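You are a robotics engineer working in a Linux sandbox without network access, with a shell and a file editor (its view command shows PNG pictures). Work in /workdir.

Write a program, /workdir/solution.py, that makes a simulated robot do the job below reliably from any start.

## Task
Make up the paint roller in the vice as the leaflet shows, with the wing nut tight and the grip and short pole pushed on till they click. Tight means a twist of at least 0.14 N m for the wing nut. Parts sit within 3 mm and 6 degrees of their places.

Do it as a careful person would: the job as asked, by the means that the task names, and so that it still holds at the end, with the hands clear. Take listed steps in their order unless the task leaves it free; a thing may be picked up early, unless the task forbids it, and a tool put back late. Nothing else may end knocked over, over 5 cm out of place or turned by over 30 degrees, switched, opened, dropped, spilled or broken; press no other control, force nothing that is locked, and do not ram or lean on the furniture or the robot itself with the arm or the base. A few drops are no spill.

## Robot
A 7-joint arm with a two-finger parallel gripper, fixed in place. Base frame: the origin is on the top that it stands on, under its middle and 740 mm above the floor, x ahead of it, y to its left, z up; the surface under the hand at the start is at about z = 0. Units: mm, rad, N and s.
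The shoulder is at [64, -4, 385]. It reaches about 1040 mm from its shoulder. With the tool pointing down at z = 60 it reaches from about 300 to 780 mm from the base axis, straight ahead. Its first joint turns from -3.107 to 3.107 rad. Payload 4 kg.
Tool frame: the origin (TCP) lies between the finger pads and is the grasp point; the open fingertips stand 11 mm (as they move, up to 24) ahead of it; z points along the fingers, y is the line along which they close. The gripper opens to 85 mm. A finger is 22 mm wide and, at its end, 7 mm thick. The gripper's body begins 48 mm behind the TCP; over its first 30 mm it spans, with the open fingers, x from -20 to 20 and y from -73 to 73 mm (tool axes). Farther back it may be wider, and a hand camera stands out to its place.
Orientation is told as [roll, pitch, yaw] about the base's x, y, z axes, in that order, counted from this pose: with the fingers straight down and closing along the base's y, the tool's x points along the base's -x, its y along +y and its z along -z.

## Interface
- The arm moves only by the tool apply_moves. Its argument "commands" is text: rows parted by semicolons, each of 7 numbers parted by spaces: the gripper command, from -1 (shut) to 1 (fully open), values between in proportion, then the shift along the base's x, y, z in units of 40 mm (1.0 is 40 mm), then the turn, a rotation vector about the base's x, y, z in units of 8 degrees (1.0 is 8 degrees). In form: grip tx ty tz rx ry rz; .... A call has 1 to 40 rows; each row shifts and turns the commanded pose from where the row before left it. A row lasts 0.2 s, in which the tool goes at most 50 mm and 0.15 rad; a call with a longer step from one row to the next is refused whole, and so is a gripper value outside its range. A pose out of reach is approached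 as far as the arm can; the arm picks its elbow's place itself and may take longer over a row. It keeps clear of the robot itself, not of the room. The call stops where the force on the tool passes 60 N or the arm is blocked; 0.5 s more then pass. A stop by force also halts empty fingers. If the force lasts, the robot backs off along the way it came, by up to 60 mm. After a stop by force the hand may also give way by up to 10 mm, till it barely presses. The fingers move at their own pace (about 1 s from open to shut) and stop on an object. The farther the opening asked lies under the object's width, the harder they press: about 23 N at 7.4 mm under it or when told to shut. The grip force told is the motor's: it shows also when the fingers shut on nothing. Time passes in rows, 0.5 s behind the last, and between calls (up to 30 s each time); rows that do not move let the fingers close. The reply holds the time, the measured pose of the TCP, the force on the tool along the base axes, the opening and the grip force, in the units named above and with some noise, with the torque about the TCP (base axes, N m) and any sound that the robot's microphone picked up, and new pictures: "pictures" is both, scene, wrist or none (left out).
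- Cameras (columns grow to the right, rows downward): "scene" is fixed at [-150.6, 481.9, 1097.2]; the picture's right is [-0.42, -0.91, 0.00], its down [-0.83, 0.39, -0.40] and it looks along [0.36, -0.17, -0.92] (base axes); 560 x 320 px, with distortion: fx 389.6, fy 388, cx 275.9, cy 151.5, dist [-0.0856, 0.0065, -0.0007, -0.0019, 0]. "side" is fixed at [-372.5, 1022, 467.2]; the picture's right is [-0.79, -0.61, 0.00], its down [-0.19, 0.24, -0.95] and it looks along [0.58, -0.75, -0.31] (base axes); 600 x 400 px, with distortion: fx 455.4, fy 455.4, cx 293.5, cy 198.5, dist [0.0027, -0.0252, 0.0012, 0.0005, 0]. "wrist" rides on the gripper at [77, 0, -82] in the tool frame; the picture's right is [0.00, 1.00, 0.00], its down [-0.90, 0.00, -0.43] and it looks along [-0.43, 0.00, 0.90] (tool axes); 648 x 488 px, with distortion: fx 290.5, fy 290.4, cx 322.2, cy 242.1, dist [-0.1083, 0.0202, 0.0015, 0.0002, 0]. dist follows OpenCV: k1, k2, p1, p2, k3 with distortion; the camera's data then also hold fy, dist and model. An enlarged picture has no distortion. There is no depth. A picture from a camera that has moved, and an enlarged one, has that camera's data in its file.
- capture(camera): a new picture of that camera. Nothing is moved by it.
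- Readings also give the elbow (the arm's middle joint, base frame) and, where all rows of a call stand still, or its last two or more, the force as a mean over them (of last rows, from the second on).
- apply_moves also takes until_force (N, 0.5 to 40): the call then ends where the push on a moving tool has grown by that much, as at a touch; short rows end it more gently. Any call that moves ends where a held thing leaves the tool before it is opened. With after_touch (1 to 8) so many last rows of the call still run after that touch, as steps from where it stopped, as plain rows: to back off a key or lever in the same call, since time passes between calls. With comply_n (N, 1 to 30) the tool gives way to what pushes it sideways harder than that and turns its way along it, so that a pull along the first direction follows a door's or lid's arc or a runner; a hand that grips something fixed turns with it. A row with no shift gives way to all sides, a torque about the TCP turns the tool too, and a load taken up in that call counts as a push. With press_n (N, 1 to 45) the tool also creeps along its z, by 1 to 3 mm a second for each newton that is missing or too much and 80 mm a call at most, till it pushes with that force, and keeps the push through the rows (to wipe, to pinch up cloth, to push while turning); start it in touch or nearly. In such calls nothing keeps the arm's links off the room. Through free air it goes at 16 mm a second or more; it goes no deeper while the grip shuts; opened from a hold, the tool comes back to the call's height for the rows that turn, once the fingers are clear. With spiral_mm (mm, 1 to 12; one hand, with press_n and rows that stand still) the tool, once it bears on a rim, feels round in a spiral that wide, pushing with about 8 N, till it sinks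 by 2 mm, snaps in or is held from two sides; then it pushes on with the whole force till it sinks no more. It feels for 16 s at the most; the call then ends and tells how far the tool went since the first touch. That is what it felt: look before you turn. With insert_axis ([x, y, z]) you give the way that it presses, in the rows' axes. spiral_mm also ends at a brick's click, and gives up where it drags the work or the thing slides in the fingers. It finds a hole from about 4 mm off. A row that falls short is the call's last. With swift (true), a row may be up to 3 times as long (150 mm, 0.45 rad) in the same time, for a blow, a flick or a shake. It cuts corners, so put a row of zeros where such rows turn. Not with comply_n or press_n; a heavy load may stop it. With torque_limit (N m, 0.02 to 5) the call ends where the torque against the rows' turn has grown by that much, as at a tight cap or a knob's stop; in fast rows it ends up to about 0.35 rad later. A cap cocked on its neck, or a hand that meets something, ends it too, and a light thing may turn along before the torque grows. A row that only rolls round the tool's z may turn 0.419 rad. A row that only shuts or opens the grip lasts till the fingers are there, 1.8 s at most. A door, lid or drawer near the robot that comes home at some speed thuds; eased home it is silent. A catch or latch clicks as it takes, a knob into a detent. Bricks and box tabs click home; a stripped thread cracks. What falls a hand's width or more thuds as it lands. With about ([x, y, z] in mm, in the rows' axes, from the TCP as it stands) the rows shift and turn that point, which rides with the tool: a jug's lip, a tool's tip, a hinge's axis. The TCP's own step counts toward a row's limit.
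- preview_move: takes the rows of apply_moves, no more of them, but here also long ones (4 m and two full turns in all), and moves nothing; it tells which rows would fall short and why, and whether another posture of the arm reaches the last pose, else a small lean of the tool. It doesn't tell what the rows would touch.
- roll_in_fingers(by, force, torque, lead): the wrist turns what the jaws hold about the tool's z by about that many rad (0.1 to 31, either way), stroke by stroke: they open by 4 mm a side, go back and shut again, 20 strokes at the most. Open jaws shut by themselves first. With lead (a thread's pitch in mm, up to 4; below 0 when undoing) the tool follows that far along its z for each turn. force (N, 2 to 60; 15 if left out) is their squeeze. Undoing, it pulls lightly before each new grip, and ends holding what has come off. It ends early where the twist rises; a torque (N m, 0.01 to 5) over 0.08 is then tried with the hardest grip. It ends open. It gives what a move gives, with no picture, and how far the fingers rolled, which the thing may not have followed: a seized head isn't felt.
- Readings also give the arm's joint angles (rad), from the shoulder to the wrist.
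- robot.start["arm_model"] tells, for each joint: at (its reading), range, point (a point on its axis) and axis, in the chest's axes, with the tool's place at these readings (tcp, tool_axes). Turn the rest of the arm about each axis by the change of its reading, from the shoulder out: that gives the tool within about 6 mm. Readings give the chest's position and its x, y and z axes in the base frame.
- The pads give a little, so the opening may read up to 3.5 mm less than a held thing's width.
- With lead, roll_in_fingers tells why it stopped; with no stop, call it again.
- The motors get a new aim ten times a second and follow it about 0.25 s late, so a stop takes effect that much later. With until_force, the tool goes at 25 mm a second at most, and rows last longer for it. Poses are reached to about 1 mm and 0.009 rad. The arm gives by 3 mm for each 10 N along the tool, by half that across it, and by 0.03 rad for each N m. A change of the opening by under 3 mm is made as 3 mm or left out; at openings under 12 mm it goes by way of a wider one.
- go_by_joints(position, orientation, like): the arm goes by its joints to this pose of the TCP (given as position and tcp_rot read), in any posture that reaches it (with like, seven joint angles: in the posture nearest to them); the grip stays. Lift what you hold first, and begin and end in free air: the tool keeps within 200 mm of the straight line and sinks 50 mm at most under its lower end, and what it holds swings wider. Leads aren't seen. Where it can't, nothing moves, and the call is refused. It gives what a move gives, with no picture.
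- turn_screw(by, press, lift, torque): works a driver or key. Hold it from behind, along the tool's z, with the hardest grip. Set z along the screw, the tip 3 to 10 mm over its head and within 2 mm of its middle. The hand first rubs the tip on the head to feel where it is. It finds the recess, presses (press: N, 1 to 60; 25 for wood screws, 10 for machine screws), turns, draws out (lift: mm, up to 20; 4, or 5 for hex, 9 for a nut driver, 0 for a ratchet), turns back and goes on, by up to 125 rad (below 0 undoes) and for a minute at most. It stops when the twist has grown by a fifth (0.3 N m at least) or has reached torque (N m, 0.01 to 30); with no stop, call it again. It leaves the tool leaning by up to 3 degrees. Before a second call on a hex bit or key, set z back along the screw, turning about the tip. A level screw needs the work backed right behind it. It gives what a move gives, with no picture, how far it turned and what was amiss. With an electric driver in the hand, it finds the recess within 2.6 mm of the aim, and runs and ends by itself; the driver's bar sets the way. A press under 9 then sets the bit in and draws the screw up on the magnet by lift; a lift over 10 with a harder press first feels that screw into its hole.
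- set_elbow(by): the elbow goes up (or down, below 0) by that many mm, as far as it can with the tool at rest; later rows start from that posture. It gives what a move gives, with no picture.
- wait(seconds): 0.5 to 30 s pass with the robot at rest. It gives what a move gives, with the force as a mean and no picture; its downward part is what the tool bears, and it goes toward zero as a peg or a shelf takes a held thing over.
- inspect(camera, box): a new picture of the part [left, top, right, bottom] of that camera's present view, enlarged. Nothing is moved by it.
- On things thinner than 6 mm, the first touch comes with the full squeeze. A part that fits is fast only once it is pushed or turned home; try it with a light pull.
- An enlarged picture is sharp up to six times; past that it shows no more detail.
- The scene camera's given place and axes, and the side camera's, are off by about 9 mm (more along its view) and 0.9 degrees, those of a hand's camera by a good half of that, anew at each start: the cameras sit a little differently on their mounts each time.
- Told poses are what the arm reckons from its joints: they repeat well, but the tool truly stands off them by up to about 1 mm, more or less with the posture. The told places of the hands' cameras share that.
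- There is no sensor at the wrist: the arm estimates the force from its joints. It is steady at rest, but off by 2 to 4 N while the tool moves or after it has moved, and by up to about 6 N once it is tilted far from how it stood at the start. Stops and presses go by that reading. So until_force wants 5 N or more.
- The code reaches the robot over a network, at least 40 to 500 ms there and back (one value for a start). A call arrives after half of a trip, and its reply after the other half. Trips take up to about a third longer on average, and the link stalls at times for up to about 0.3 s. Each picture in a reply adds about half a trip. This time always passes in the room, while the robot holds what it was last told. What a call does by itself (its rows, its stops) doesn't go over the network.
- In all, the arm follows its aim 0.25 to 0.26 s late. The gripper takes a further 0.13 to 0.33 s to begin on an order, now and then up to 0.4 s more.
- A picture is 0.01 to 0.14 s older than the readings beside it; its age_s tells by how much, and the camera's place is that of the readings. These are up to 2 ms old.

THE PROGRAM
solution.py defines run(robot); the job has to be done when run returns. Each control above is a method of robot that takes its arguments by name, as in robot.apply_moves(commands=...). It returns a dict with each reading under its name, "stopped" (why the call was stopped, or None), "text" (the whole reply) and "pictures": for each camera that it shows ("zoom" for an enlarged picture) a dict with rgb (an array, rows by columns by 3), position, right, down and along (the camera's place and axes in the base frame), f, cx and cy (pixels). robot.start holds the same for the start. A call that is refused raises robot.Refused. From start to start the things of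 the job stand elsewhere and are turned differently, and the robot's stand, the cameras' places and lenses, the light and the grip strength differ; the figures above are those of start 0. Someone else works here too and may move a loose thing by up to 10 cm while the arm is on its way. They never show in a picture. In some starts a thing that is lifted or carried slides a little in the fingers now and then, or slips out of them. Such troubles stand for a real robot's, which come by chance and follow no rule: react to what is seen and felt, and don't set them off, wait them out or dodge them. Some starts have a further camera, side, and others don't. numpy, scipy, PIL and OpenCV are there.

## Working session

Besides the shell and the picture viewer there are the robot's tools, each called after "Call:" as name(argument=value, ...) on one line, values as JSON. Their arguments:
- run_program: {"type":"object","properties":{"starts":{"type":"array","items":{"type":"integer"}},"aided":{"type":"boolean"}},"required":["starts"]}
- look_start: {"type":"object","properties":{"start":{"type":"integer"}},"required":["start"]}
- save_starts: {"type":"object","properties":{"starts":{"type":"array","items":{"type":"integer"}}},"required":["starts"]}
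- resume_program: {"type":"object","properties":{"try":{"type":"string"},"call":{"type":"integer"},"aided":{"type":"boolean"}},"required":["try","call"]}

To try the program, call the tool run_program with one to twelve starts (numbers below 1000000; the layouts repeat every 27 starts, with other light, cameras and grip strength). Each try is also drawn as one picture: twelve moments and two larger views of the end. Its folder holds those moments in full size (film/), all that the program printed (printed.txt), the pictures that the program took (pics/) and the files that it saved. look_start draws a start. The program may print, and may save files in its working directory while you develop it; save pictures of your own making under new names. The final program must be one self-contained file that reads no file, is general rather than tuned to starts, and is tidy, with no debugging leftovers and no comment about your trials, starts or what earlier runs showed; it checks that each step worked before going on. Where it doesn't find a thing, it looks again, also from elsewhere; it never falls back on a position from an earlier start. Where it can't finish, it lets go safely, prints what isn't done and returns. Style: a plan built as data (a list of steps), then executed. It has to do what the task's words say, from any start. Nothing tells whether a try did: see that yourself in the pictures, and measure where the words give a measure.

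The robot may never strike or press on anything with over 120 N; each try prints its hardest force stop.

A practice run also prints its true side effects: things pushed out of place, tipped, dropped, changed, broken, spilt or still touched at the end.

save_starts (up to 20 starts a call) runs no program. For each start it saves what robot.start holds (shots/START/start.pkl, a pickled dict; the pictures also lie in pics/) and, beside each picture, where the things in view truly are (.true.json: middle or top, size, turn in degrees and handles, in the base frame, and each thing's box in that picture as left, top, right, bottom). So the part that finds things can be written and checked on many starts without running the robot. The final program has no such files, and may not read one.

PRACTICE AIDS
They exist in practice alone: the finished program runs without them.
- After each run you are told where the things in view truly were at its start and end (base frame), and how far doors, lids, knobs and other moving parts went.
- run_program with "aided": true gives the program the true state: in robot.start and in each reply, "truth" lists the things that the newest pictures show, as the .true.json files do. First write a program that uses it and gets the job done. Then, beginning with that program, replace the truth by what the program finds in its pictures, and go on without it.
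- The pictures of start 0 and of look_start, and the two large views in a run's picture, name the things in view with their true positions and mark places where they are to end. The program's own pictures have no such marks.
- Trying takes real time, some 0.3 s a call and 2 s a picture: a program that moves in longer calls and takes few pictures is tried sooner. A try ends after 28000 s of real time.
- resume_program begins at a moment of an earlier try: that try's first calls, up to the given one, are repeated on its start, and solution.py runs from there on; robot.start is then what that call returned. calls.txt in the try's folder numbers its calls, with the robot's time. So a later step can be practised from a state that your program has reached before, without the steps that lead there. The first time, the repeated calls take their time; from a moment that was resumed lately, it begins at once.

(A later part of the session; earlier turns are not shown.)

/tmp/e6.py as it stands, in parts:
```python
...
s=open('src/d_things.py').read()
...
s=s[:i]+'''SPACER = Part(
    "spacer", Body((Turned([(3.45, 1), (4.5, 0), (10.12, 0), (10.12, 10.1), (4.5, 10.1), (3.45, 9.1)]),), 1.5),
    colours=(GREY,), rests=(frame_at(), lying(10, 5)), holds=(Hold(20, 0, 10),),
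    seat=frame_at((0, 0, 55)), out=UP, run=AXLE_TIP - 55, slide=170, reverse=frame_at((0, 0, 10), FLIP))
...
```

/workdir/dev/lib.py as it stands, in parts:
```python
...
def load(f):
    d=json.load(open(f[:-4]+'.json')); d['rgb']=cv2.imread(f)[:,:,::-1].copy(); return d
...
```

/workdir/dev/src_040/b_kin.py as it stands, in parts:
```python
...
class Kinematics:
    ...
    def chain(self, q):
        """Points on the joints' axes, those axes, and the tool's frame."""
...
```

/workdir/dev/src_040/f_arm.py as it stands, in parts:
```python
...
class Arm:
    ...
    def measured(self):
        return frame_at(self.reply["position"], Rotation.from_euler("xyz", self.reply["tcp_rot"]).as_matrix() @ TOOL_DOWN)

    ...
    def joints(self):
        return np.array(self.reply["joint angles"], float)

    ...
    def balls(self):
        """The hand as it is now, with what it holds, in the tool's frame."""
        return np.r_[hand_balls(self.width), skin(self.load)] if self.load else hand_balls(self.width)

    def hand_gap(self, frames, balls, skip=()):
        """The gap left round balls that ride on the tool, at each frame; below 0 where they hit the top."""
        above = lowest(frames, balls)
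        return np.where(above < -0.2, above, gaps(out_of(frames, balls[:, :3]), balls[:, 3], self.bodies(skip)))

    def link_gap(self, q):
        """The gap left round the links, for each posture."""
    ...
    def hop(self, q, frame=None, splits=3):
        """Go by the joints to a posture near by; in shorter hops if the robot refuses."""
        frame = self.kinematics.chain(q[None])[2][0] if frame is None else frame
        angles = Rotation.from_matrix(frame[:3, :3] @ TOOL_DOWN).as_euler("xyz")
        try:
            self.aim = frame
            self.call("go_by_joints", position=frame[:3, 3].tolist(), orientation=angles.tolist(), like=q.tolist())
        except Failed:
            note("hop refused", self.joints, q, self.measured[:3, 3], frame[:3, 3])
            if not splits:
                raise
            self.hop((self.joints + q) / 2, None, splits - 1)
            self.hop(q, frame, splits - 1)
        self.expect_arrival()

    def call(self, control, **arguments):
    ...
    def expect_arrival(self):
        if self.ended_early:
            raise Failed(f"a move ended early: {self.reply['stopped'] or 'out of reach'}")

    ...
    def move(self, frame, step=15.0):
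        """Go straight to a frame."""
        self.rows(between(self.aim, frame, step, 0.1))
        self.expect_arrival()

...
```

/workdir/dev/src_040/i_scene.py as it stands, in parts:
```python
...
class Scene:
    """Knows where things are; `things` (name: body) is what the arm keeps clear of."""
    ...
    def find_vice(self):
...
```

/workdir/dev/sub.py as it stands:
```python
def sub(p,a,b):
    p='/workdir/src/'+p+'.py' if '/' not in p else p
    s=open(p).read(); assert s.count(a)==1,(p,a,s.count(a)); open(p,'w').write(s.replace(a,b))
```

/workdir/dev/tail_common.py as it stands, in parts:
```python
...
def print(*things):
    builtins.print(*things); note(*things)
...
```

View /workdir/shots/17/pics/000_side.png

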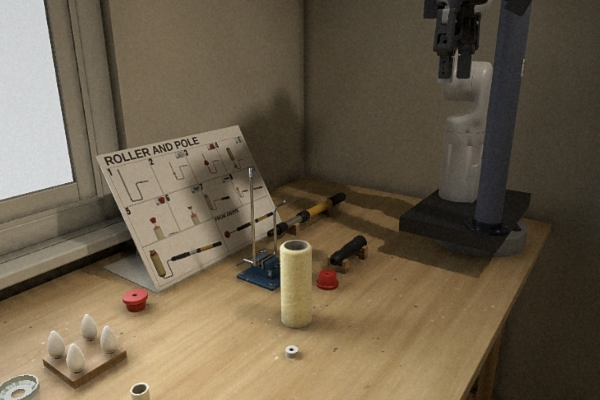

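View /workdir/shots/17/pics/000_scene.png

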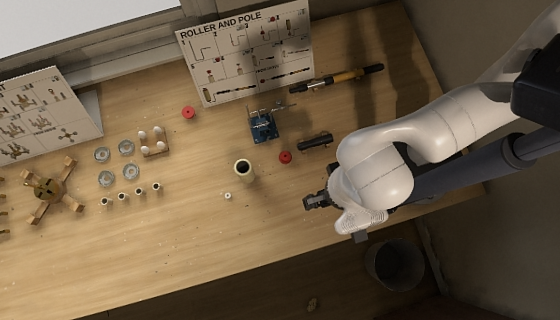

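```bash
cd /workdir; cat dev/build.py; cat dev/lib.py; cat dev/t86.py 2>/dev/null | head -40; sed -n 1,400p src/k_work.py
```

```text
"""build.py [RUN STEP [STOP]] | final"""
import sys,glob,pickle,base64,re
src=''.join(open(f).read() for f in sorted(glob.glob('/workdir/src/*.py')))
if sys.argv[1:]==['final']:
    src=''.join(l for l in src.splitlines(True) if not re.match(r'\s*(note|show)\(',l))
else:
    src+=open('/workdir/dev/tail_common.py').read()
    if len(sys.argv)>2:
        raw=open(f'/workdir/runs/{sys.argv[1]}/state{sys.argv[2]}.pkl','rb').read()
        src+=f'STATE = pickle.loads(base64.b64decode({base64.b64encode(raw)!r}))\n'; print('call',pickle.loads(raw)['calls'])
    if len(sys.argv)>3: src+=f'STOP = {sys.argv[3]}\n'
import os
if os.environ.get('EXTRA'): src+=os.environ['EXTRA']+'\n'
open('/workdir/solution.py','w').write(src); compile(src,'s','exec')
import sys,glob,json,pickle,time
src=''.join(open(f).read() for f in sorted(glob.glob('/workdir/src/*.py')))
exec(compile(src,'all','exec'))
np.set_printoptions(precision=2,suppress=True,linewidth=200)
def load(f):
    d=json.load(open(f[:-4]+'.json')); d['rgb']=cv2.imread(f)[:,:,::-1].copy(); return d
def overlay(v,bodies,others=(),s=1):
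    im=cv2.resize(v.rgb[:,:,::-1].copy(),None,fx=s,fy=s,interpolation=cv2.INTER_CUBIC)
    for b in bodies:
        p,d=b.edges(v.eye); sh=v.shows(p,[b,*others])
        for u in (v.project(p[sh])+.5)*s-.5: cv2.circle(im,(int(u[0]*16),int(u[1]*16)),20,(0,255,0),-1,cv2.LINE_AA,4)
    return im
def sheet(ims,n,w,out='/workdir/pics/m.png'):
    h=int(w*ims[0].shape[0]/ims[0].shape[1]); ims=[cv2.resize(i,(w,h),interpolation=cv2.INTER_AREA) for i in ims]
    while len(ims)%n: ims.append(ims[0]*0)
    cv2.imwrite(out,np.vstack([np.hstack(ims[i:i+n]) for i in range(0,len(ims),n)]))
def views_of(f):
    d=pickle.load(open(f,'rb')); out=[]
    for v in d['views']:
        T=v['told']; K=v['lens']
        out.append(View(dict(rgb=v['rgb'],position=T[:3,3],right=T[:3,0],down=T[:3,1],along=T[:3,2],f=K[0,0],fy=K[1,1],cx=K[0,2],cy=K[1,2],dist=v['dist']),hand=v['hand']))
    return d,out
SURV={int(f.split('start')[1].split('/')[0]):f for f in sorted(glob.glob('/workdir/runs/*/survey.pkl'))}
exec(open('dev/st.py').read())
import time
run='039_start174'; job=state(run,4); d=pickle.load(open(f'runs/{run}/show033.pkl','rb'))
job.things.pop('lower hub')
for k,f in d['things'].items():
    if k in KNOWN: job.things[k]=KNOWN[k].at(f)
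job.things['lower hub']=LOWER_HUB.body.at(d['frame']); arm=job.arm
def setq(q):
    T=arm.kinematics.chain(q[None])[2][0]; arm.reply=dict(arm.reply,**{'joint angles':q.tolist(),'position':T[:3,3].tolist(),'tcp_rot':Rotation.from_matrix(T[:3,:3]@TOOL_DOWN).as_euler('xyz').tolist()}); arm.aim=T
def endq(route,frames):
    q=route.posture[None]
    for a,b in zip([route.way[0],*frames],frames):
        for f in between(a,b,35,.2): q=arm.kinematics.follow(q,f)[0]
    return q[0]
g,r=job.planner.fetching(LOWER_HUB,WIDER); print(inverse(g.tool)[:3,2:].T,r.cost)
was=job.things.pop('lower hub').frame
for trial in range(8):
    job.things.pop('lower hub',None)
    setq(endq(r,r.way[1:])); job.hold(LOWER_HUB,g); arm.reply['grip_width']=46
    p=job.planner.putting_down(LOWER_HUB,g,was); there=p.way[2]
    job.things['lower hub']=LOWER_HUB.body.at(there@arm.load.frame); arm.load=None; job.grasp=None
    setq(endq(p,[p.way[1],p.way[2],p.way[1],p.way[0]])); arm.reply['grip_width']=58
    g2,r2=job.planner.fetching(LOWER_HUB,WIDER); arm.reply['grip_width']=g2.width+WIDER
    ends=np.array([arm.joints,r2.posture]); T=arm.kinematics.chain(ends)[2]
    t=time.time(); paths=[arm.path_to(r2.posture,h) for h in (165,18)]
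    print('put at',job.things['lower hub'].middle,'take',inverse(g2.tool)[:3,2:].T.round(1).tolist(),round(r2.cost,2),'\n q',ends,'\n hand',arm.hand_gap(T,arm.balls()),'link',arm.link_gap(ends),[None if x is None else len(x) for x in paths],round(time.time()-t),T[1,:3,2:].T)
plot(job)


# ---------------------------------------------------------------- the work

TOUCH, HARDEST_PUSH = 6.0, 42.0
SEARCH = [0 * X] + [radius * heading(eighth * np.pi / 4) for radius in (1.4, 2.8) for eighth in (2, 6, 0, 4, 1, 5, 3, 7)]
SLIPS = ([shift for slide in (5, 10, 16, 23) for shift in ring(slide, 8)[1:]]
         + [pitch * UP for pitch in (0, 0.12, -0.12, 0.25, -0.25, 0.4, -0.4)])
NUT_HOME = 232.0
NIPPED = 0.65       # N m as read: well over the 0.14 asked plus what the reading may be off by
NUT_BOSS = Grasp(frame_at(28 * UP, TOOL_DOWN), 14.0, 0.0)


class Job:
    """The steps of the job. Each raises Failed where it did not work, and can be begun again after recover()."""

    def __init__(self, robot):
        self.scene = Scene(robot)
        self.arm, self.eyes, self.things = self.scene.arm, self.scene.eyes, self.scene.things
        self.planner, self.attempt = Planner(self.scene), 0
        self.part = self.grasp = self.was = self.aside = None
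        self.way_out, self.clicked = [], set()

    @property
    def snapped(self):
        """Whether the held part has been heard to click home."""
        return self.part.clicks and ("snap" in self.arm.heard or "click" in self.arm.heard)

    def hold(self, part, grasp):
        self.part, self.grasp = part, grasp
        self.arm.load = part.body.at(inverse(grasp.tool))

    def expect_hold(self):
        if abs(self.arm.width - self.grasp.width) > 4:
            raise Failed(f"the {self.part.name} is not in the fingers as it was")

    def let_go(self, frame):
        """Leave the held part, which is at this frame, and draw back."""
        self.arm.relax()
        self.arm.set_opening(max(self.arm.width, self.grasp.width) + WIDER)
        self.things[self.part.name] = self.part.body.at(frame)
        self.grasp = self.arm.load = None
        self.draw_back()

    def draw_back(self):
        """Follow the way out, whose last frame is the nearest, into free air."""
        while self.way_out:
            self.arm.move(self.way_out.pop(), 6.0)

    def lower(self, *frames):
        """Come down gently through these frames; a touch short of one is a failure."""
        arm = self.arm
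        for frame in frames:
            self.way_out.append(arm.aim)
            rest = 6 * unit((frame - arm.aim)[:3, 3]) * (frame is frames[-1])
            for _ in range(3):
                if arm.feel(shifted(frame, -rest), TOUCH, 3.0) and rest.any():
                    arm.steer(shifted(frame, -rest))
                    arm.feel(shifted(arm.aim, rest), TOUCH, 1.5)
                if length(arm.measured[:3, 3] - frame[:3, 3]) < 2.5:
                    break
            else:
                raise Failed("something is in the hand's way")

    def take(self, part):
        """Pick a part up."""
        for wider, trim in ((WIDER, 0), (WIDER, 8), (BARELY_WIDER, 16)):
            self.things["clutter"] = replace(self.things["clutter"], trim=trim)
            found = self.planner.fetching(part, wider)
            if found:
                break
        else:
            self.push_clear(part)
            raise Failed(f"the {part.name} lay too close to something else")
        arm, (grasp, route) = self.arm, found
        note("take", part.name, inverse(grasp.tool)[:3, 2:].T, (route.way[0] - route.way[2])[:3, 3], route.cost)
        arm.set_opening(grasp.width + wider)
        arm.travel(route)
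        arm.rows([], 2)
        above, near, there, raised, away = self.scene.confirm(part) @ route.way
        self.was, lying_at = there @ inverse(grasp.tool), self.things[part.name].frame
        self.planner.tried.append(there)
        arm.move(above)
        del self.things[part.name]
        self.lower(near, there)
        if part.on_wing(lying_at):
            self.touch_top(there)
            grasp = replace(grasp, tool=inverse(self.was) @ arm.measured, width=grasp.width - 1)
        arm.set_opening(0)
        note("shut", self.arm.width, into(there, self.arm.measured[:3, 3]), self.arm.force)
        if abs(arm.width - grasp.width) > 4:
            arm.set_opening(max(arm.width, grasp.width) + wider)
            self.draw_back()
            raise Failed(f"the fingers did not shut on the {part.name}")
        self.hold(part, grasp)
        self.way_out = [away, raised]
        self.draw_back()
        self.expect_hold()
        self.planner.tried.clear()

    def push_clear(self, part):
        """Push or roll a part along the top, gently, to where the fingers fit round it."""
        arm, route = self.arm, self.planner.pushing(part)
        if route:
            note("push", part.name, route.way[:, :3, 3], route.way[1, :3, 2])
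            arm.set_opening(0)
            arm.travel(route)
        middle = self.things.pop(part.name).middle
        if not route:
            raise Failed(f"the hand cannot get at the {part.name}")
        above, at, beyond, _ = route.way
        self.lower(at)
        if lowest(at[None], hand_balls(0))[0] > middle[2]:
            arm.feel(shifted(at, -4 * UP), TOUCH, 1.0)
        for _ in range(3):
            if arm.feel(shifted(arm.aim, (beyond - arm.aim)[:3, 3] * (1, 1, 0)), 1.5 * TOUCH, 3.0):
                break
        self.way_out = [shifted(arm.measured, (above - at)[:3, 3] + 3 * unit((at - beyond)[:3, 3]))]
        self.draw_back()
        arm.set_opening(85)

    def touch_top(self, frame):
        """Go on down from this frame till the fingertips just touch the top."""
        for _ in range(2):
            self.arm.feel(shifted(frame, -6 * UP), TOUCH, 1.0)
            note("touch", (self.arm.measured - frame)[:3, 3], self.arm.force)
        self.arm.move(shifted(self.arm.measured, 0.5 * UP))

    def in_fingers(self, view, tool):
        """The held part as a view shows it, how well, and its move from where it was thought, about the pads."""
        load, others, roll = self.arm.load, self.scene.others(), 0.08 if self.part.winged else 0.01
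        pads = tool @ frame_at((0, 0, fingertip(self.grasp.width) - 8))
        thought = inverse(pads) @ tool @ load.frame

        def fitted(slip, give, pitch=0.07):
            start = load.at(pads @ frame_at((slip[0], 0, slip[1]), turn(slip[2] * Y)) @ thought)
            body, score = fit(start, [view], (give, 0.5, give, roll, pitch, roll), (5, 3, 2, 1.2, 0.8), others, pads)
            return body, score, inverse(pads) @ body.frame @ inverse(thought)

        firm = fitted(0 * X, 0.5, 0.005 if self.part is POLE else 0.07)
        stayed = length(firm[2][:3, 3]) < 1.8
        if stayed and firm[1] > 0.6:
            return firm
        slipped = best_of(fitted(slip, 2) for slip in SLIPS)
        return firm if stayed and firm[1] > slipped[1] - 0.04 else slipped

    def look_in_hand(self):
        """See how the part lies in the fingers, and how far aside its rod is; tells whether the part lay as thought."""
        self.arm.rows([], 2)
        self.expect_hold()
        part, bench = self.part, self.scene.bench
        mouth = out_of(bench, part.seat[:3, 3] + part.out * part.run)
        view = self.eyes.zoom(np.r_[out_of(self.arm.measured, skin(self.arm.load)[:, :3]), [mouth]], 12)
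        tool = self.eyes.tool_at(view)
        body, score, change = self.in_fingers(view, tool)
        wire = Body((SHANK if part.clicks else AXLE,), 1.0, bench)
        seen, clear = fit(wire, [view], (2, 0, 0, 0, 0, 0), (3, 2, 1), [body, *self.scene.others("wire")], view.frame)
        self.aside = (seen.frame - wire.frame)[:3, 3] * (clear > 0.2)
        note("in hand", self.part.name, change[:3, 3], np.degrees(turn_between(np.eye(3), change[:3, :3])), self.aside, round(clear, 2), score)
        show([view], body, seen)
        if score < LIKELY:
            raise Failed(f"the {part.name} does not show in the fingers as it should")
        self.hold(part, replace(self.grasp, tool=inverse(body.frame) @ tool))
        return length(change[:3, 3]) + 30 * length(turn_between(np.eye(3), change[:3, :3])) < 4

    def bring(self, part):
        """Carry the held part before its rod; gives the way on from there, as the part's frames."""
        for _ in range(3):
            route = self.planner.mounting(part, self.grasp)
            if not route:
                raise Failed(f"the {part.name} cannot be mounted as it is held")
            way = route.way @ self.arm.load.frame
            note("bring", route.cost, way[1][:3, 3])
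            self.arm.travel(route)
            if self.look_in_hand():
                return way
        raise Failed(f"the {part.name} keeps moving in the fingers")

    def press_on(self, home, out):
        """Lead the held part along its rod, giving way to chamfers, till it gets no farther; gives how far from home."""
        arm, ahead = self.arm, [np.inf, np.inf, np.inf]
        while True:
            ahead.append((arm.measured @ arm.load.frame - home)[:3, 3] @ out)
            note("   press", ahead[-1], arm.force, into(home, (arm.measured @ arm.load.frame)[:3, 3]))
            if ahead[-1] < 1 or ahead[-1] > ahead[-3] - 0.4 or self.snapped:
                return ahead[-1]
            arm.feel(shifted(arm.aim, -(ahead[-1] + 1.5) * out), TOUCH, 1.5)
            self.expect_hold()

    def thread(self, part, home):
        """Lead the held part along its rod to this frame; where it catches, feel round for the way on.

        The pole is turned about the pads for that, so that it ends in line."""
        arm, out = self.arm, self.scene.bench[:3, :3] @ part.out
        ahead = part.run + 6 - (home - self.scene.bench @ part.seat)[:3, 3] @ out
        for offset in SEARCH:
            nudge = frame_at(offset)
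            if part is POLE:
                nudge = frame_at(2 * offset, turn(np.cross(2 * offset, UP) / self.grasp.tool[2, 3]))
            arm.steer(shifted(home, ahead * out + self.aside) @ nudge @ self.grasp.tool)
            ahead = self.press_on(home, out)
            note("thread", offset, ahead)
            if ahead < 3.5 or self.snapped or part.clicks and ahead < part.run - 20:
                return
            ahead += 6
            arm.move(shifted(arm.aim, 6 * out), 2.0)
            self.look_in_hand()
        raise Failed(f"the {part.name} does not go onto its rod")

    def click(self, part):
        """Push the held part on till it clicks."""
        arm, out = self.arm, self.scene.bench[:3, :3] @ part.out
        for _ in range(24):
            if self.snapped:
                return self.clicked.add(part)
            if arm.force @ out > HARDEST_PUSH:
                break
            arm.move(shifted(arm.aim, -1.5 * out))
            note("push", arm.force, arm.measured[:3, 3])
        raise Failed(f"the {part.name} does not click")

    def sits(self, part):
        """Look whether a part is in its place."""
        off = self.scene.look_at_rod(part, self.attempt)
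        if abs(off) < 3 and (part in self.clicked or not part.clicks):
            self.scene.mounted.append(part)
            if not part.winged:
                self.things[part.name] = part.body.at(self.scene.bench @ part.seat)
        return part in self.scene.mounted

    def mount(self, part):
        """Fetch a part from wherever it is now, and put it in its place."""
        scene = self.scene
        if self.part is part and (part.name not in self.things or scene.way_off_rod(part) is not None) and self.sits(part):
            return
        if part.name not in self.things:
            scene.take_stock(scene.look_over(6, 0.4 * self.attempt))
        if part.name not in self.things:
            raise Failed(f"the {part.name} is not to be found")
        self.take(part)
        self.clicked.discard(part)
        start, home, away = self.bring(part) @ self.grasp.tool
        self.way_out, self.arm.heard = [start], ""
        self.thread(part, home @ self.arm.load.frame)
        if part.clicks:
            self.click(part)
        self.way_out = [away]
        self.let_go(scene.bench @ part.seat)
        if not self.sits(part):
            raise Failed(f"the {part.name} does not sit in its place")

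    def tighten(self):
        """Turn the wing nut down by half turns, till it stops."""
        arm, axle = self.arm, self.scene.bench
        if self.attempt and self.scene.look_at_rod(NUT, self.attempt) == np.inf:
            raise Failed("the wing nut does not show on the axle")
        nut = into(axle, self.things[NUT.name].frame[:3, 3])[2]
        wings = bearing(self.things[NUT.name].frame[:, 0]) - bearing(axle[:, 0])
        tools = spun(axle @ frame_at(nut * UP), wings + vec(0, np.pi)) @ NUT_BOSS.tool
        route = arm.choose((0, [shifted(tool, 60 * UP), tool, spun(tool, np.pi / 2), spun(tool, np.pi)]) for tool in tools)
        if not route:
            raise Failed("the hand cannot get at the wing nut")
        arm.set_opening(48)
        arm.travel(route)
        self.lower(route.way[1])
        start = arm.aim
        for stroke in range(20):
            start = shifted(start, -0.5 * UP * (nut - 0.5 * stroke > NUT_HOME))
            arm.set_opening(0)
            if abs(arm.width - NUT_BOSS.width) > 4:
                raise Failed("the wing nut is not between the fingers")
            tight = self.twist(start)
            arm.relax()
            arm.set_opening(48)
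            if tight:
                self.way_out = [shifted(arm.aim, 60 * UP)]
                self.draw_back()
                break
            arm.rows(spun(start, np.linspace(np.pi, 0, 10)))
            arm.expect_arrival()
        else:
            raise Failed("the wing nut does not get tight")
        if abs(NUT.seat[2, 3] + self.scene.look_at_rod(NUT, self.attempt) - NUT_HOME) > 3:
            raise Failed("the wing nut is not down on the hub")

    def twist(self, start):
        """Half a turn clockwise from this frame of the tool; tells whether the nut came tight on the way.

        Where the twist grows, the steps get very small. The wings of a tight nut press the fingers apart."""
        arm = self.arm
        free, width, wary = arm.reply["wrist_torque"][2], arm.width, 0
        for _ in range(150):
            done = np.arccos(np.clip(arm.aim[:3, 0] @ start[:3, 0], -1, 1))
            if done > np.pi - 0.02:
                note("stroke", arm.reply["wrist_torque"][2] - free, arm.force)
                return False
            if wary:
                arm.rows([spun(start, min(done + 0.025, np.pi))])
                wary -= 1
            elif not arm.rows(spun(start, np.minimum(done + np.linspace(0.05, 0.25, 5), np.pi)), torque_limit=0.3):
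                wary = 8
            note("nip", arm.reply["wrist_torque"][2] - free, arm.width, done)
            if arm.width < width - 4:
                break
            if arm.reply["wrist_torque"][2] - free > NIPPED or arm.width > width + 1.5:
                return True
        raise Failed("the wing nut does not turn with the fingers")

    def put_down(self):
        route = self.planner.putting_down(self.part, self.grasp, self.was)
        if not route:
            raise Failed(f"there is no place to put the {self.part.name} down")
        _, near, there, raised, _ = route.way
        self.arm.travel(route)
        self.lower(raised)
        for _ in range(2):
            self.arm.feel(shifted(there, -2 * UP), TOUCH, 1.5)
        self.way_out.append(near)
        self.let_go(there @ self.arm.load.frame)

    def recover(self):
        """Get into free air with empty fingers."""
        if self.grasp:
            self.arm.set_opening(0)
        if self.arm.width < (9 if self.way_out else 2):
            self.grasp = self.arm.load = None
        if self.grasp is None and self.arm.opening == 0:
            self.arm.set_opening(self.arm.width + 34)
        self.draw_back()
        if self.grasp:
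            self.put_down()

    def withdraw(self):
        """Take the hand well up, clear of everything."""
        self.arm.set_opening(85)
        place = self.arm.robot.start["position"] if self.scene.bench is None else self.scene.bench[:3, 3]
        self.eyes.face(vec(*place[:2], 100), 450, 0.1, bearing(-vec(*place)))
```

```bash
cd /workdir; cat > dev/t90.py <<'E'
exec(open('dev/lib.py').read())
class R:
    class Refused(Exception): pass
    def __init__(s,n): s.start=pickle.load(open(f'shots/{n}/start.pkl','rb'))
    def go_by_joints(s,**k): print('  hop',np.round(k['position']),np.round(k['orientation'],2),np.round(k['like'],2)); raise s.Refused('x')
for n in (17,125,11,98):
    r=R(n); sc=Scene(r); print(n, sc.arm.joints, 'link',sc.arm.link_gap(sc.arm.joints[None]),'hand',sc.arm.hand_gap(sc.arm.measured[None],sc.arm.balls()))
    p=sc.arm.kinematics.chain(sc.arm.joints[None])[0][0]; print(p[[1,3,5]].round())
    try: sc.find_vice()
    except Failed as e: print(e)
E
python3 dev/t90.py; cat dev/tail_common.py
```

```text
17 [ 1.74  0.18 -0.05  1.58  0.01  1.38  1.35] link [-46.74] hand [25.]
[[ 65.   1. 385.]
 [ 53.  76. 799.]
 [-21. 375. 738.]]
  hop [ 74. 384. 429.] [ 0.    0.   -0.25] [ 1.49  0.18 -0.05  1.58  0.01  1.38  1.35]


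# ---- development only
import time, pickle, base64, traceback, builtins
np.set_printoptions(precision=2, suppress=True, linewidth=220)
T0 = time.time(); SHOWN = [0]; CALLS = [0]; NOTED = [None]; LOG = open('log.txt', 'w')
def note(*things):
    NOTED[0] = [t for t in things if isinstance(t, (str, float))]
    builtins.print(f"[{time.time()-T0:.0f}s c{CALLS[0]}]", *[round(float(t), 2) if isinstance(t, (float, np.floating)) else str(t).replace('\n', '') for t in things], file=LOG, flush=True)
def print(*things):
    builtins.print(*things); note(*things)
def show(views, *bodies):
    ims = []
    for v in views:
        im = v.rgb[:, :, ::-1].copy()
        for b in bodies:
            p, d = b.edges(v.eye); sh = v.shows(p, [b])
            for u in v.project(p[sh]): cv2.circle(im, (int(u[0]*16), int(u[1]*16)), 20, (0, 255, 0), -1, cv2.LINE_AA, 4)
        ims.append(cv2.resize(im, (648, 488)))
    SHOWN[0] += 1
    cv2.imwrite(f"show{SHOWN[0]:03d}.jpg", np.hstack(ims))
    pickle.dump(dict(views=[dict(rgb=v.rgb, frame=v.frame, lens=v.lens, dist=v.dist, hand=v.hand) for v in views], frame=bodies[0].frame, name=NOTED[0], tool=JOB[0].arm.measured, things={k: b.frame for k, b in JOB[0].things.items()}, truth=JOB[0].arm.robot.now, load=JOB[0].arm.load and JOB[0].arm.load.frame), open(f"show{SHOWN[0]:03d}.pkl", "wb"))
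    word = {'spacer': 'spacer', 'lower hub': 'hub', 'upper hub': 'hub', 'sleeve': 'sleeve', 'wing nut': 'nut', 'grip': 'grip', 'pole': 'pole'}.get(NOTED[0][1] if len(NOTED[0]) > 1 else '', '?')
    builtins.print("          show", SHOWN[0], bodies[0].middle, [(t['centre'], t['yaw'], t['tilt']) for t in JOB[0].arm.robot.now if word in t['name'] and length(vec(*t['centre']) - bodies[0].middle) < 40], file=LOG, flush=True)
class Spy:
    def __init__(s, robot): s.r = robot; s.start = robot.start; s.Refused = robot.Refused; s.now = []
    def __getattr__(s, name):
        f = getattr(s.r, name)
        def call(**kw):
            r = f(**kw)
            CALLS[0] += name != 'preview_move'
            if r.get('pictures'): s.now = r.get('truth') or []
            if r.get('stopped') or r.get('heard'): note('   ', name, (r.get('stopped') or '')[:70], r.get('heard'), r.get('position'), r.get('contact_force'))
            return r
        return call
JOB = [None]; STATE = LOST = None
KNOWN = dict(vice=VICE, wire=WIRE, room=ROOM, leaflet=LEAFLET, **{p.name: p.body for p in PARTS}, **{p.name + ' cradles': cradles_at(p.cradles) for p in PARTS if p.cradles})
def dump(job, number):
    st = dict(job.arm.robot.start); st['pictures'] = {'wrist': dict(st['pictures']['wrist'], rgb=None)}
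    pickle.dump(dict(start=st, number=number, calls=CALLS[0], bench=job.scene.bench, mounted=[p.name for p in job.scene.mounted], mount=job.eyes.mount, places=job.eyes.places,
                     things={k: b.frame if k in KNOWN else [(s.outline, s.high[2]) for s in b.solids] for k, b in job.things.items()}, aim=job.arm.aim, opening=job.arm.opening), open(f'state{number}.pkl', 'wb'))
real_carry_out = carry_out
def carry_out(step, job):
    number = (PLAN + [LAST_STEP]).index(step)
    if STATE and number < STATE['number'] or number >= STOP: return True
    dump(job, number); note('==== step', number, step.words, 't', job.arm.reply['t'])
    return real_carry_out(step, job)
RealJob, real_run, STOP = Job, run, 99
def Job(robot):
    if STATE:
        now = robot.start; robot.start = STATE['start']; robot.start['pictures']['wrist']['rgb'] = np.zeros((488, 648, 3), np.uint8)
    job = JOB[0] = RealJob(robot)
    if STATE:
        CALLS[0] = STATE['calls']; job.arm.reply = now if 'position' in now else robot.r.wait(seconds=0.5); CALLS[0] += 'position' not in now
        job.arm.aim, job.arm.opening = STATE['aim'], STATE['opening']; job.things.clear()
        job.things.update({k: KNOWN[k].at(f) if k in KNOWN else Body(tuple(Slab(o, 0, h) for o, h in f), frame=np.eye(4)) for k, f in STATE['things'].items()})
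        job.scene.bench, job.scene.mounted = STATE['bench'], [p for n in STATE['mounted'] for p in PARTS if p.name == n]
        job.eyes.mount, job.eyes.places = STATE['mount'], STATE['places']
        if LOST:
            CALLS[0] += LOST[1] - STATE['calls']; job.arm.aim, job.arm.opening = job.arm.measured, job.arm.width
            job.things.pop(LOST[0]); job.part = [p for p in PARTS if p.name == LOST[0]][0]
    return job
def run(robot):
    try: real_run(Spy(robot))
    except Exception: note(traceback.format_exc()); raise
    note('end t', JOB[0].arm.reply['t'])
DROPS = 0
real_hop, real_bring, TO_DROP = Arm.hop, RealJob.bring, [None, False]
def bring(self, part):
    TO_DROP[1] = True
    try: return real_bring(self, part)
    finally: TO_DROP[1] = False
def hop(self, q, frame=None, splits=3):
    if TO_DROP[0] is None:
        import random
        rng = random.Random(time.time()); TO_DROP[0] = rng.sample(DROPPABLE, DROPS); note('to drop', TO_DROP[0])
    if TO_DROP[1] and JOB[0].part.name in TO_DROP[0] and (frame is not None or np.random.random() < 0.4):
        TO_DROP[0].remove(JOB[0].part.name)
        real_hop(self, self.joints + np.random.uniform(0.1, 0.9) * (q - self.joints))
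        self.call('apply_moves', commands='; '.join([f'{min(1, (self.width + 16) / 42.5 - 1):.3f} 0 0 0 0 0 0'] * 6))
        note('DROPPED', JOB[0].part.name, self.measured[:3, 3])
        raise Failed('dropped for practice')
    real_hop(self, q, frame, splits)
Arm.hop, RealJob.bring = hop, bring
DROPPABLE = [p.name for p in PARTS]Traceback (most recent call last):
  File "all", line 784, in hop
  File "all", line 798, in call
Failed: the robot refused a move: x

During handling of the above exception, another exception occurred:

Traceback (most recent call last):
  File "/workdir/dev/t90.py", line 9, in <module>
    try: sc.find_vice()
         ~~~~~~~~~~~~^^
  File "all", line 1190, in find_vice
  File "all", line 1118, in face
  File "all", line 776, in travel
  File "all", line 786, in hop
NameError: name 'note' is not defined. Did you mean: 'None'?
```

```bash
cd /workdir; grep -c "hop refused" runs/0[23]*/log.txt | grep -v ":0"; grep -h "hop refused" runs/03[5-9]*/log.txt | head -12 | cut -c1-220; grep -l "robot refused" runs/*/printed.txt
```

```text
runs/024_start1/log.txt:1
runs/024_start12/log.txt:2
runs/024_start5/log.txt:1
runs/024_start8/log.txt:1
runs/025_start29/log.txt:1
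runs/025_start35/log.txt:1
runs/025_start37/log.txt:1
runs/025_start38/log.txt:1
runs/026_start34/log.txt:1
runs/030_start54/log.txt:1
runs/030_start56/log.txt:2
runs/030_start61/log.txt:1
runs/030_start62/log.txt:1
runs/030_start64/log.txt:1
runs/034_start81/log.txt:1
runs/034_start82/log.txt:1
runs/034_start88/log.txt:1
runs/034_start89/log.txt:1
runs/035_start118/log.txt:3
runs/035_start93/log.txt:1
runs/036_start118/log.txt:1
runs/037_start109/log.txt:1
runs/037_start120/log.txt:1
runs/037_start135/log.txt:3
runs/037_start136/log.txt:1
runs/037_start144/log.txt:1
runs/038_start109/log.txt:2
runs/038_start143/log.txt:1
runs/038_start147/log.txt:1
runs/038_start162/log.txt:1
runs/038_start163/log.txt:2
runs/039_start170/log.txt:1
[1126s c256] hop refused [ 0.7   1.14 -0.06  1.16 -0.96  0.57 -1.52] [ 0.67  0.85 -0.03  1.43 -1.61 -0.2  -1.77] [520.8 611.3 119.2] [697.25 455.83 253.19]
[1682s c455] hop refused [1.02 1.   0.34 0.87 0.75 1.63 0.8 ] [1.04 1.11 0.32 1.56 1.33 1.61 1.78] [608.4 275.1 382.3] [591.82 150.23 364.54]
[1684s c456] hop refused [1.03 1.06 0.34 1.21 1.03 1.62 1.29] [1.04 1.11 0.32 1.56 1.33 1.61 1.78] [598.  192.8 367.1] [591.82 150.23 364.54]
[1583s c484] hop refused [ 0.39  1.11 -0.08  1.76 -0.84  1.72 -2.75] [ 0.    1.29 -0.17  2.2  -1.32  1.68 -2.84] [191.1 317.7 275.6] [280.05 325.93 318.92]
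[890s c900] hop refused [ 0.9   0.81  0.08  1.61 -1.52 -0.38 -0.52] [ 0.54  0.72  0.05  1.55 -1.05  0.38 -0.87] [621.4 449.7 234.1] [625.37 426.41 266.98]
[1694s c956] hop refused [1.1  0.95 0.28 1.97 1.16 1.37 0.65] [1.05 1.22 0.3  1.83 0.9  1.59 0.26] [485.   70.9 303.7] [425.92  27.44 280.1 ]
[1327s c491] hop refused [ 0.26  1.06 -0.21  1.8  -1.24  1.56 -2.74] [ 0.12  1.41 -0.25  2.13 -1.44  1.63 -2.77] [285.9 417.3 317.4] [265.48 380.53 280.15]
[1233s c432] hop refused [ 1.04  0.69 -0.3   1.21 -1.86 -0.41  1.01] [ 1.04  0.58 -0.14  1.22 -1.02  0.53  1.43] [432.5 739.3 480.1] [252.71 760.99 537.  ]
[1234s c432] hop refused [ 1.04  0.69 -0.3   1.21 -1.86 -0.41  1.01] [ 1.04  0.63 -0.22  1.22 -1.44  0.06  1.22] [432.5 739.3 480.1] [352.36 791.13 561.99]
[1327s c510] hop refused [ 0.61  0.9   0.15  1.93  1.73 -1.56  0.31] [ 0.2   1.09 -0.32  2.24  1.47 -1.48  0.19] [243.3 448.5 293.8] [265.77 430.63 339.02]
[896s c318] hop refused [ 0.89  0.84 -0.02  1.88  1.06  1.58 -0.02] [ 0.94  1.2   0.    2.06  1.14  1.7  -0.1 ] [457.5  72.8 316.1] [421.68  24.21 278.89]
[1181s c407] hop refused [ 1.3   0.68 -0.79  1.91 -1.43 -0.54  0.47] [ 1.26  0.65 -0.72  1.94 -0.66  0.13  0.43] [-63.9 598.  269.7] [-186.06  517.85  274.73]
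runs/022_start3/printed.txt
runs/040_start17/printed.txt
```

```bash
cd /workdir; cat > /tmp/e.py <<'E'
exec(open('dev/sub.py').read())
sub('f_arm','''        """Go by the joints to a posture near by; in shorter hops if the robot refuses."""''','''        """Go by the joints to a posture near by; if the robot refuses, in shorter hops, the shortest as straight moves."""''')
sub('f_arm','''            if not splits:
                raise
            self.hop((self.joints + q) / 2, None, splits - 1)
            self.hop(q, frame, splits - 1)
        self.expect_arrival()
''','''            if splits:
                self.hop((self.joints + q) / 2, None, splits - 1)
                self.hop(q, frame, splits - 1)
            else:
                self.move(frame)
                if np.abs(self.joints - q).max() > 0.3:
                    raise
        self.expect_arrival()
''')
E
python3 /tmp/e.py; EXTRA="STOP = 1" python3 dev/build.py; python3 - <<'E'
import subprocess
E
```

```text
(no output)
```

Call:
run_program(starts=[17,125,98,179])

```text
start 17: the program ran to its end; ended at 25 s after 20 calls; force stops 0; side effects: none; picture: runs/042_start17/film.png
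truly, at the start (base frame, mm): spacer bush middle [112.0, 641.0, 5.0], turned -170.0 degrees; roller hub middle [185.0, 417.0, 14.0], turned 75.0 degrees; fleece sleeve middle [161.0, 560.0, 75.0], turned -62.0 degrees; roller hub middle [436.0, 700.0, 14.0], turned 127.0 degrees; wing nut middle [384.0, 380.0, 7.0], turned -30.0 degrees; roller grip middle [201.0, 308.0, 30.0], turned -177.0 degrees; short click pole middle [406.0, 155.0, 30.0], turned -180.0 degrees
truly, at the end (base frame, mm): spacer bush middle [112.0, 641.0, 5.0], turned -170.0 degrees; roller hub middle [185.0, 417.0, 14.0], turned 75.0 degrees; fleece sleeve middle [161.0, 560.0, 75.0], turned -62.0 degrees; roller hub middle [436.0, 700.0, 14.0], turned 127.0 degrees; wing nut middle [384.0, 380.0, 7.0], turned -30.0 degrees; roller grip middle [201.0, 308.0, 30.0], turned -177.0 degrees; short click pole middle [406.0, 155.0, 30.0], turned -180.0 degrees; leaflet middle [540.0, 434.0, 133.0], turned -90.0 degrees
Trouble, trying to find the vice: the robot refused a move: it found no way there; nothing moved.
The roller is made up.

start 125: the program ran to its end; ended at 16 s after 6 calls; force stops 0; side effects: none; picture: runs/042_start125/film.png
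truly, at the start (base frame, mm): spacer bush middle [112.0, 641.0, 5.0], turned -170.0 degrees; roller hub middle [185.0, 417.0, 14.0], turned 75.0 degrees; fleece sleeve middle [161.0, 560.0, 75.0], turned -62.0 degrees; roller hub middle [436.0, 700.0, 14.0], turned 127.0 degrees; wing nut middle [384.0, 380.0, 7.0], turned -30.0 degrees; roller grip middle [201.0, 308.0, 30.0], turned -177.0 degrees; short click pole middle [406.0, 155.0, 30.0], turned -180.0 degrees
truly, at the end (base frame, mm): spacer bush middle [112.0, 641.0, 5.0], turned -170.0 degrees; roller hub middle [185.0, 417.0, 14.0], turned 75.0 degrees; fleece sleeve middle [161.0, 560.0, 75.0], turned -62.0 degrees; roller hub middle [436.0, 700.0, 14.0], turned 127.0 degrees; wing nut middle [384.0, 380.0, 7.0], turned -30.0 degrees; roller grip middle [201.0, 308.0, 30.0], turned -177.0 degrees; short click pole middle [406.0, 155.0, 30.0], turned -180.0 degrees; leaflet middle [540.0, 434.0, 133.0], turned -90.0 degrees
The roller is made up.

start 98: the program ran to its end; ended at 18 s after 6 calls; force stops 0; side effects: none; picture: runs/042_start98/film.png
truly, at the start (base frame, mm): spacer bush middle [113.0, 641.0, 5.0], turned -170.0 degrees; roller hub middle [185.0, 417.0, 14.0], turned 75.0 degrees; fleece sleeve middle [161.0, 560.0, 75.0], turned -62.0 degrees; roller hub middle [437.0, 700.0, 14.0], turned 127.0 degrees; wing nut middle [384.0, 380.0, 7.0], turned -30.0 degrees; roller grip middle [201.0, 308.0, 30.0], turned -177.0 degrees; short click pole middle [406.0, 155.0, 30.0], turned 180.0 degrees
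truly, at the end (base frame, mm): spacer bush middle [113.0, 641.0, 5.0], turned -170.0 degrees; roller hub middle [185.0, 417.0, 14.0], turned 75.0 degrees; fleece sleeve middle [161.0, 560.0, 75.0], turned -62.0 degrees; roller hub middle [437.0, 700.0, 14.0], turned 127.0 degrees; wing nut middle [384.0, 380.0, 7.0], turned -30.0 degrees; roller grip middle [201.0, 308.0, 30.0], turned -177.0 degrees; short click pole middle [406.0, 155.0, 30.0], turned 180.0 degrees; leaflet middle [540.0, 434.0, 133.0], turned -90.0 degrees
The roller is made up.

start 179: the program ran to its end; ended at 18 s after 6 calls; force stops 0; side effects: none; picture: runs/042_start179/film.png
truly, at the start (base frame, mm): spacer bush middle [112.0, 641.0, 5.0], turned -170.0 degrees; roller hub middle [185.0, 417.0, 14.0], turned 75.0 degrees; fleece sleeve middle [161.0, 560.0, 75.0], turned -62.0 degrees; roller hub middle [436.0, 700.0, 14.0], turned 127.0 degrees; wing nut middle [384.0, 380.0, 7.0], turned -30.0 degrees; roller grip middle [201.0, 308.0, 30.0], turned -177.0 degrees; short click pole middle [406.0, 155.0, 30.0], turned -180.0 degrees
truly, at the end (base frame, mm): spacer bush middle [112.0, 641.0, 5.0], turned -170.0 degrees; roller hub middle [185.0, 417.0, 14.0], turned 75.0 degrees; fleece sleeve middle [161.0, 560.0, 75.0], turned -62.0 degrees; roller hub middle [436.0, 700.0, 14.0], turned 127.0 degrees; wing nut middle [384.0, 380.0, 7.0], turned -30.0 degrees; roller grip middle [201.0, 308.0, 30.0], turned -177.0 degrees; short click pole middle [406.0, 155.0, 30.0], turned -180.0 degrees; leaflet middle [540.0, 434.0, 133.0], turned -90.0 degrees
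The roller is made up.
```

```bash
cd /workdir; cut -c1-240 runs/042_start17/log.txt | head -50; cat runs/042_start17/calls.txt
```

```text
[0s c0] ==== step 0 find the vice t 0.0
[0s c0] to drop []
[0s c0] hop refused [ 1.74  0.18 -0.05  1.58  0.01  1.38  1.35] [ 1.49  0.18 -0.05  1.58  0.01  1.38  1.35] [-21.4 375.5 428.3] [ 74.46 384.32 428.81]
[1s c0] hop refused [ 1.74  0.18 -0.05  1.58  0.01  1.38  1.35] [ 1.61  0.18 -0.05  1.58  0.01  1.38  1.35] [-21.4 375.5 428.3] [ 26.44 383.11 428.81]
[1s c0] hop refused [ 1.74  0.18 -0.05  1.58  0.01  1.38  1.35] [ 1.68  0.18 -0.05  1.58  0.01  1.38  1.35] [-21.4 375.5 428.3] [  2.58 380.26 428.81]
[1s c0] hop refused [ 1.74  0.18 -0.05  1.58  0.01  1.38  1.35] [ 1.71  0.18 -0.05  1.58  0.01  1.38  1.35] [-21.4 375.5 428.3] [ -9.27 378.28 428.81]
[1s c1] hop refused [ 1.72  0.18 -0.04  1.58  0.01  1.38  1.35] [ 1.68  0.18 -0.05  1.58  0.01  1.38  1.35] [ -9.1 378.5 428.7] [  2.58 380.26 428.81]
[2s c2] hop refused [ 1.76  0.18  0.05  1.58 -0.01  1.38  1.38] [ 1.61  0.18 -0.05  1.58  0.01  1.38  1.35] [  2.5 380.4 428.6] [ 26.44 383.11 428.81]
[2s c2] hop refused [ 1.76  0.18  0.05  1.58 -0.01  1.38  1.38] [ 1.69  0.18  0.    1.58 -0.    1.38  1.36] [  2.5 380.4 428.6] [ 14.63 382.07 428.7 ]
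[2s c3] hop refused [ 1.82  0.18  0.17  1.59 -0.03  1.38  1.4 ] [ 1.61  0.18 -0.05  1.58  0.01  1.38  1.35] [ 14.1 381.4 429.4] [ 26.44 383.11 428.81]
[3s c4] 
[3s c4] Trouble, trying to find the vice: the robot refused a move: it found no way there; nothing moved.
[12s c12] vice [306.37 462.46  15.  ] [309.11 503.47  -4.77] 0.37
[12s c12] The roller is made up.
[12s c12] end t 24.7
1 1.6 s apply_moves
2 3.2 s apply_moves
3 4.5 s apply_moves
4 6.1 s apply_moves
5 8.2 s go_by_joints
6 9.7 s go_by_joints
7 14.4 s go_by_joints
8 19.0 s go_by_joints
9 23.7 s go_by_joints
10 24.7 s apply_moves
11 24.8 s capture
12 25.1 s inspect
```

Call:
save_starts(starts=[1007,1010,1011,1016,1034,1037,1038,1043,1061,1064,1065,1070,1088,1091,1092,1097,1115,1118,1119,1124])

```text
shots/1007: start.pkl, pics/000_scene.true.json, pics/000_wrist.true.json, pics/000_side.true.json
shots/1010: start.pkl, 
shots/1011: start.pkl, 
shots/1016: start.pkl, pics/000_scene.true.json, pics/000_wrist.true.json, pics/000_side.true.json
shots/1034: start.pkl, pics/000_scene.true.json, pics/000_wrist.true.json, pics/000_side.true.json
shots/1037: start.pkl, 
shots/1038: start.pkl, 
shots/1043: start.pkl, pics/000_scene.true.json, pics/000_wrist.true.json, pics/000_side.true.json
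shots/1061: start.pkl, pics/000_scene.true.json, pics/000_wrist.true.json, pics/000_side.true.json
shots/1064: start.pkl, 
shots/1065: start.pkl, 
shots/1070: start.pkl, pics/000_scene.true.json, pics/000_wrist.true.json, pics/000_side.true.json
shots/1088: start.pkl, pics/000_scene.true.json, pics/000_wrist.true.json, pics/000_side.true.json
shots/1091: start.pkl, 
shots/1092: start.pkl, 
shots/1097: start.pkl, pics/000_scene.true.json, pics/000_wrist.true.json, pics/000_side.true.json
shots/1115: start.pkl, pics/000_scene.true.json, pics/000_wrist.true.json, pics/000_side.true.json
shots/1118: start.pkl, 
shots/1119: start.pkl, 
shots/1124: start.pkl, pics/000_scene.true.json, pics/000_wrist.true.json, pics/000_side.true.json
```

Call:
save_starts(starts=[1013,1014,1015,1017,1018,1019,1020,1021,1022,1023,1024,1040,1041,1042,1044,1045,1046,1047,1048,1049])

```text
shots/1013: start.pkl, pics/000_scene.true.json, pics/000_wrist.true.json, pics/000_side.true.json
shots/1014: start.pkl, pics/000_scene.true.json, pics/000_wrist.true.json, pics/000_side.true.json
shots/1015: start.pkl, pics/000_scene.true.json, pics/000_wrist.true.json, pics/000_side.true.json
shots/1017: start.pkl, 
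shots/1018: start.pkl, pics/000_scene.true.json, pics/000_wrist.true.json, pics/000_side.true.json
shots/1019: start.pkl, pics/000_scene.true.json, pics/000_wrist.true.json, pics/000_side.true.json
shots/1020: start.pkl, pics/000_scene.true.json, pics/000_wrist.true.json, pics/000_side.true.json
shots/1021: start.pkl, 
shots/1022: start.pkl, pics/000_scene.true.json, pics/000_wrist.true.json, pics/000_side.true.json
shots/1023: start.pkl, pics/000_scene.true.json, pics/000_wrist.true.json, pics/000_side.true.json
shots/1024: start.pkl, pics/000_scene.true.json, pics/000_wrist.true.json, pics/000_side.true.json
shots/1040: start.pkl, pics/000_scene.true.json, pics/000_wrist.true.json, pics/000_side.true.json
shots/1041: start.pkl, pics/000_scene.true.json, pics/000_wrist.true.json, pics/000_side.true.json
shots/1042: start.pkl, pics/000_scene.true.json, pics/000_wrist.true.json, pics/000_side.true.json
shots/1044: start.pkl, 
shots/1045: start.pkl, pics/000_scene.true.json, pics/000_wrist.true.json, pics/000_side.true.json
shots/1046: start.pkl, pics/000_scene.true.json, pics/000_wrist.true.json, pics/000_side.true.json
shots/1047: start.pkl, pics/000_scene.true.json, pics/000_wrist.true.json, pics/000_side.true.json
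shots/1048: start.pkl, 
shots/1049: start.pkl, pics/000_scene.true.json, pics/000_wrist.true.json, pics/000_side.true.json
```

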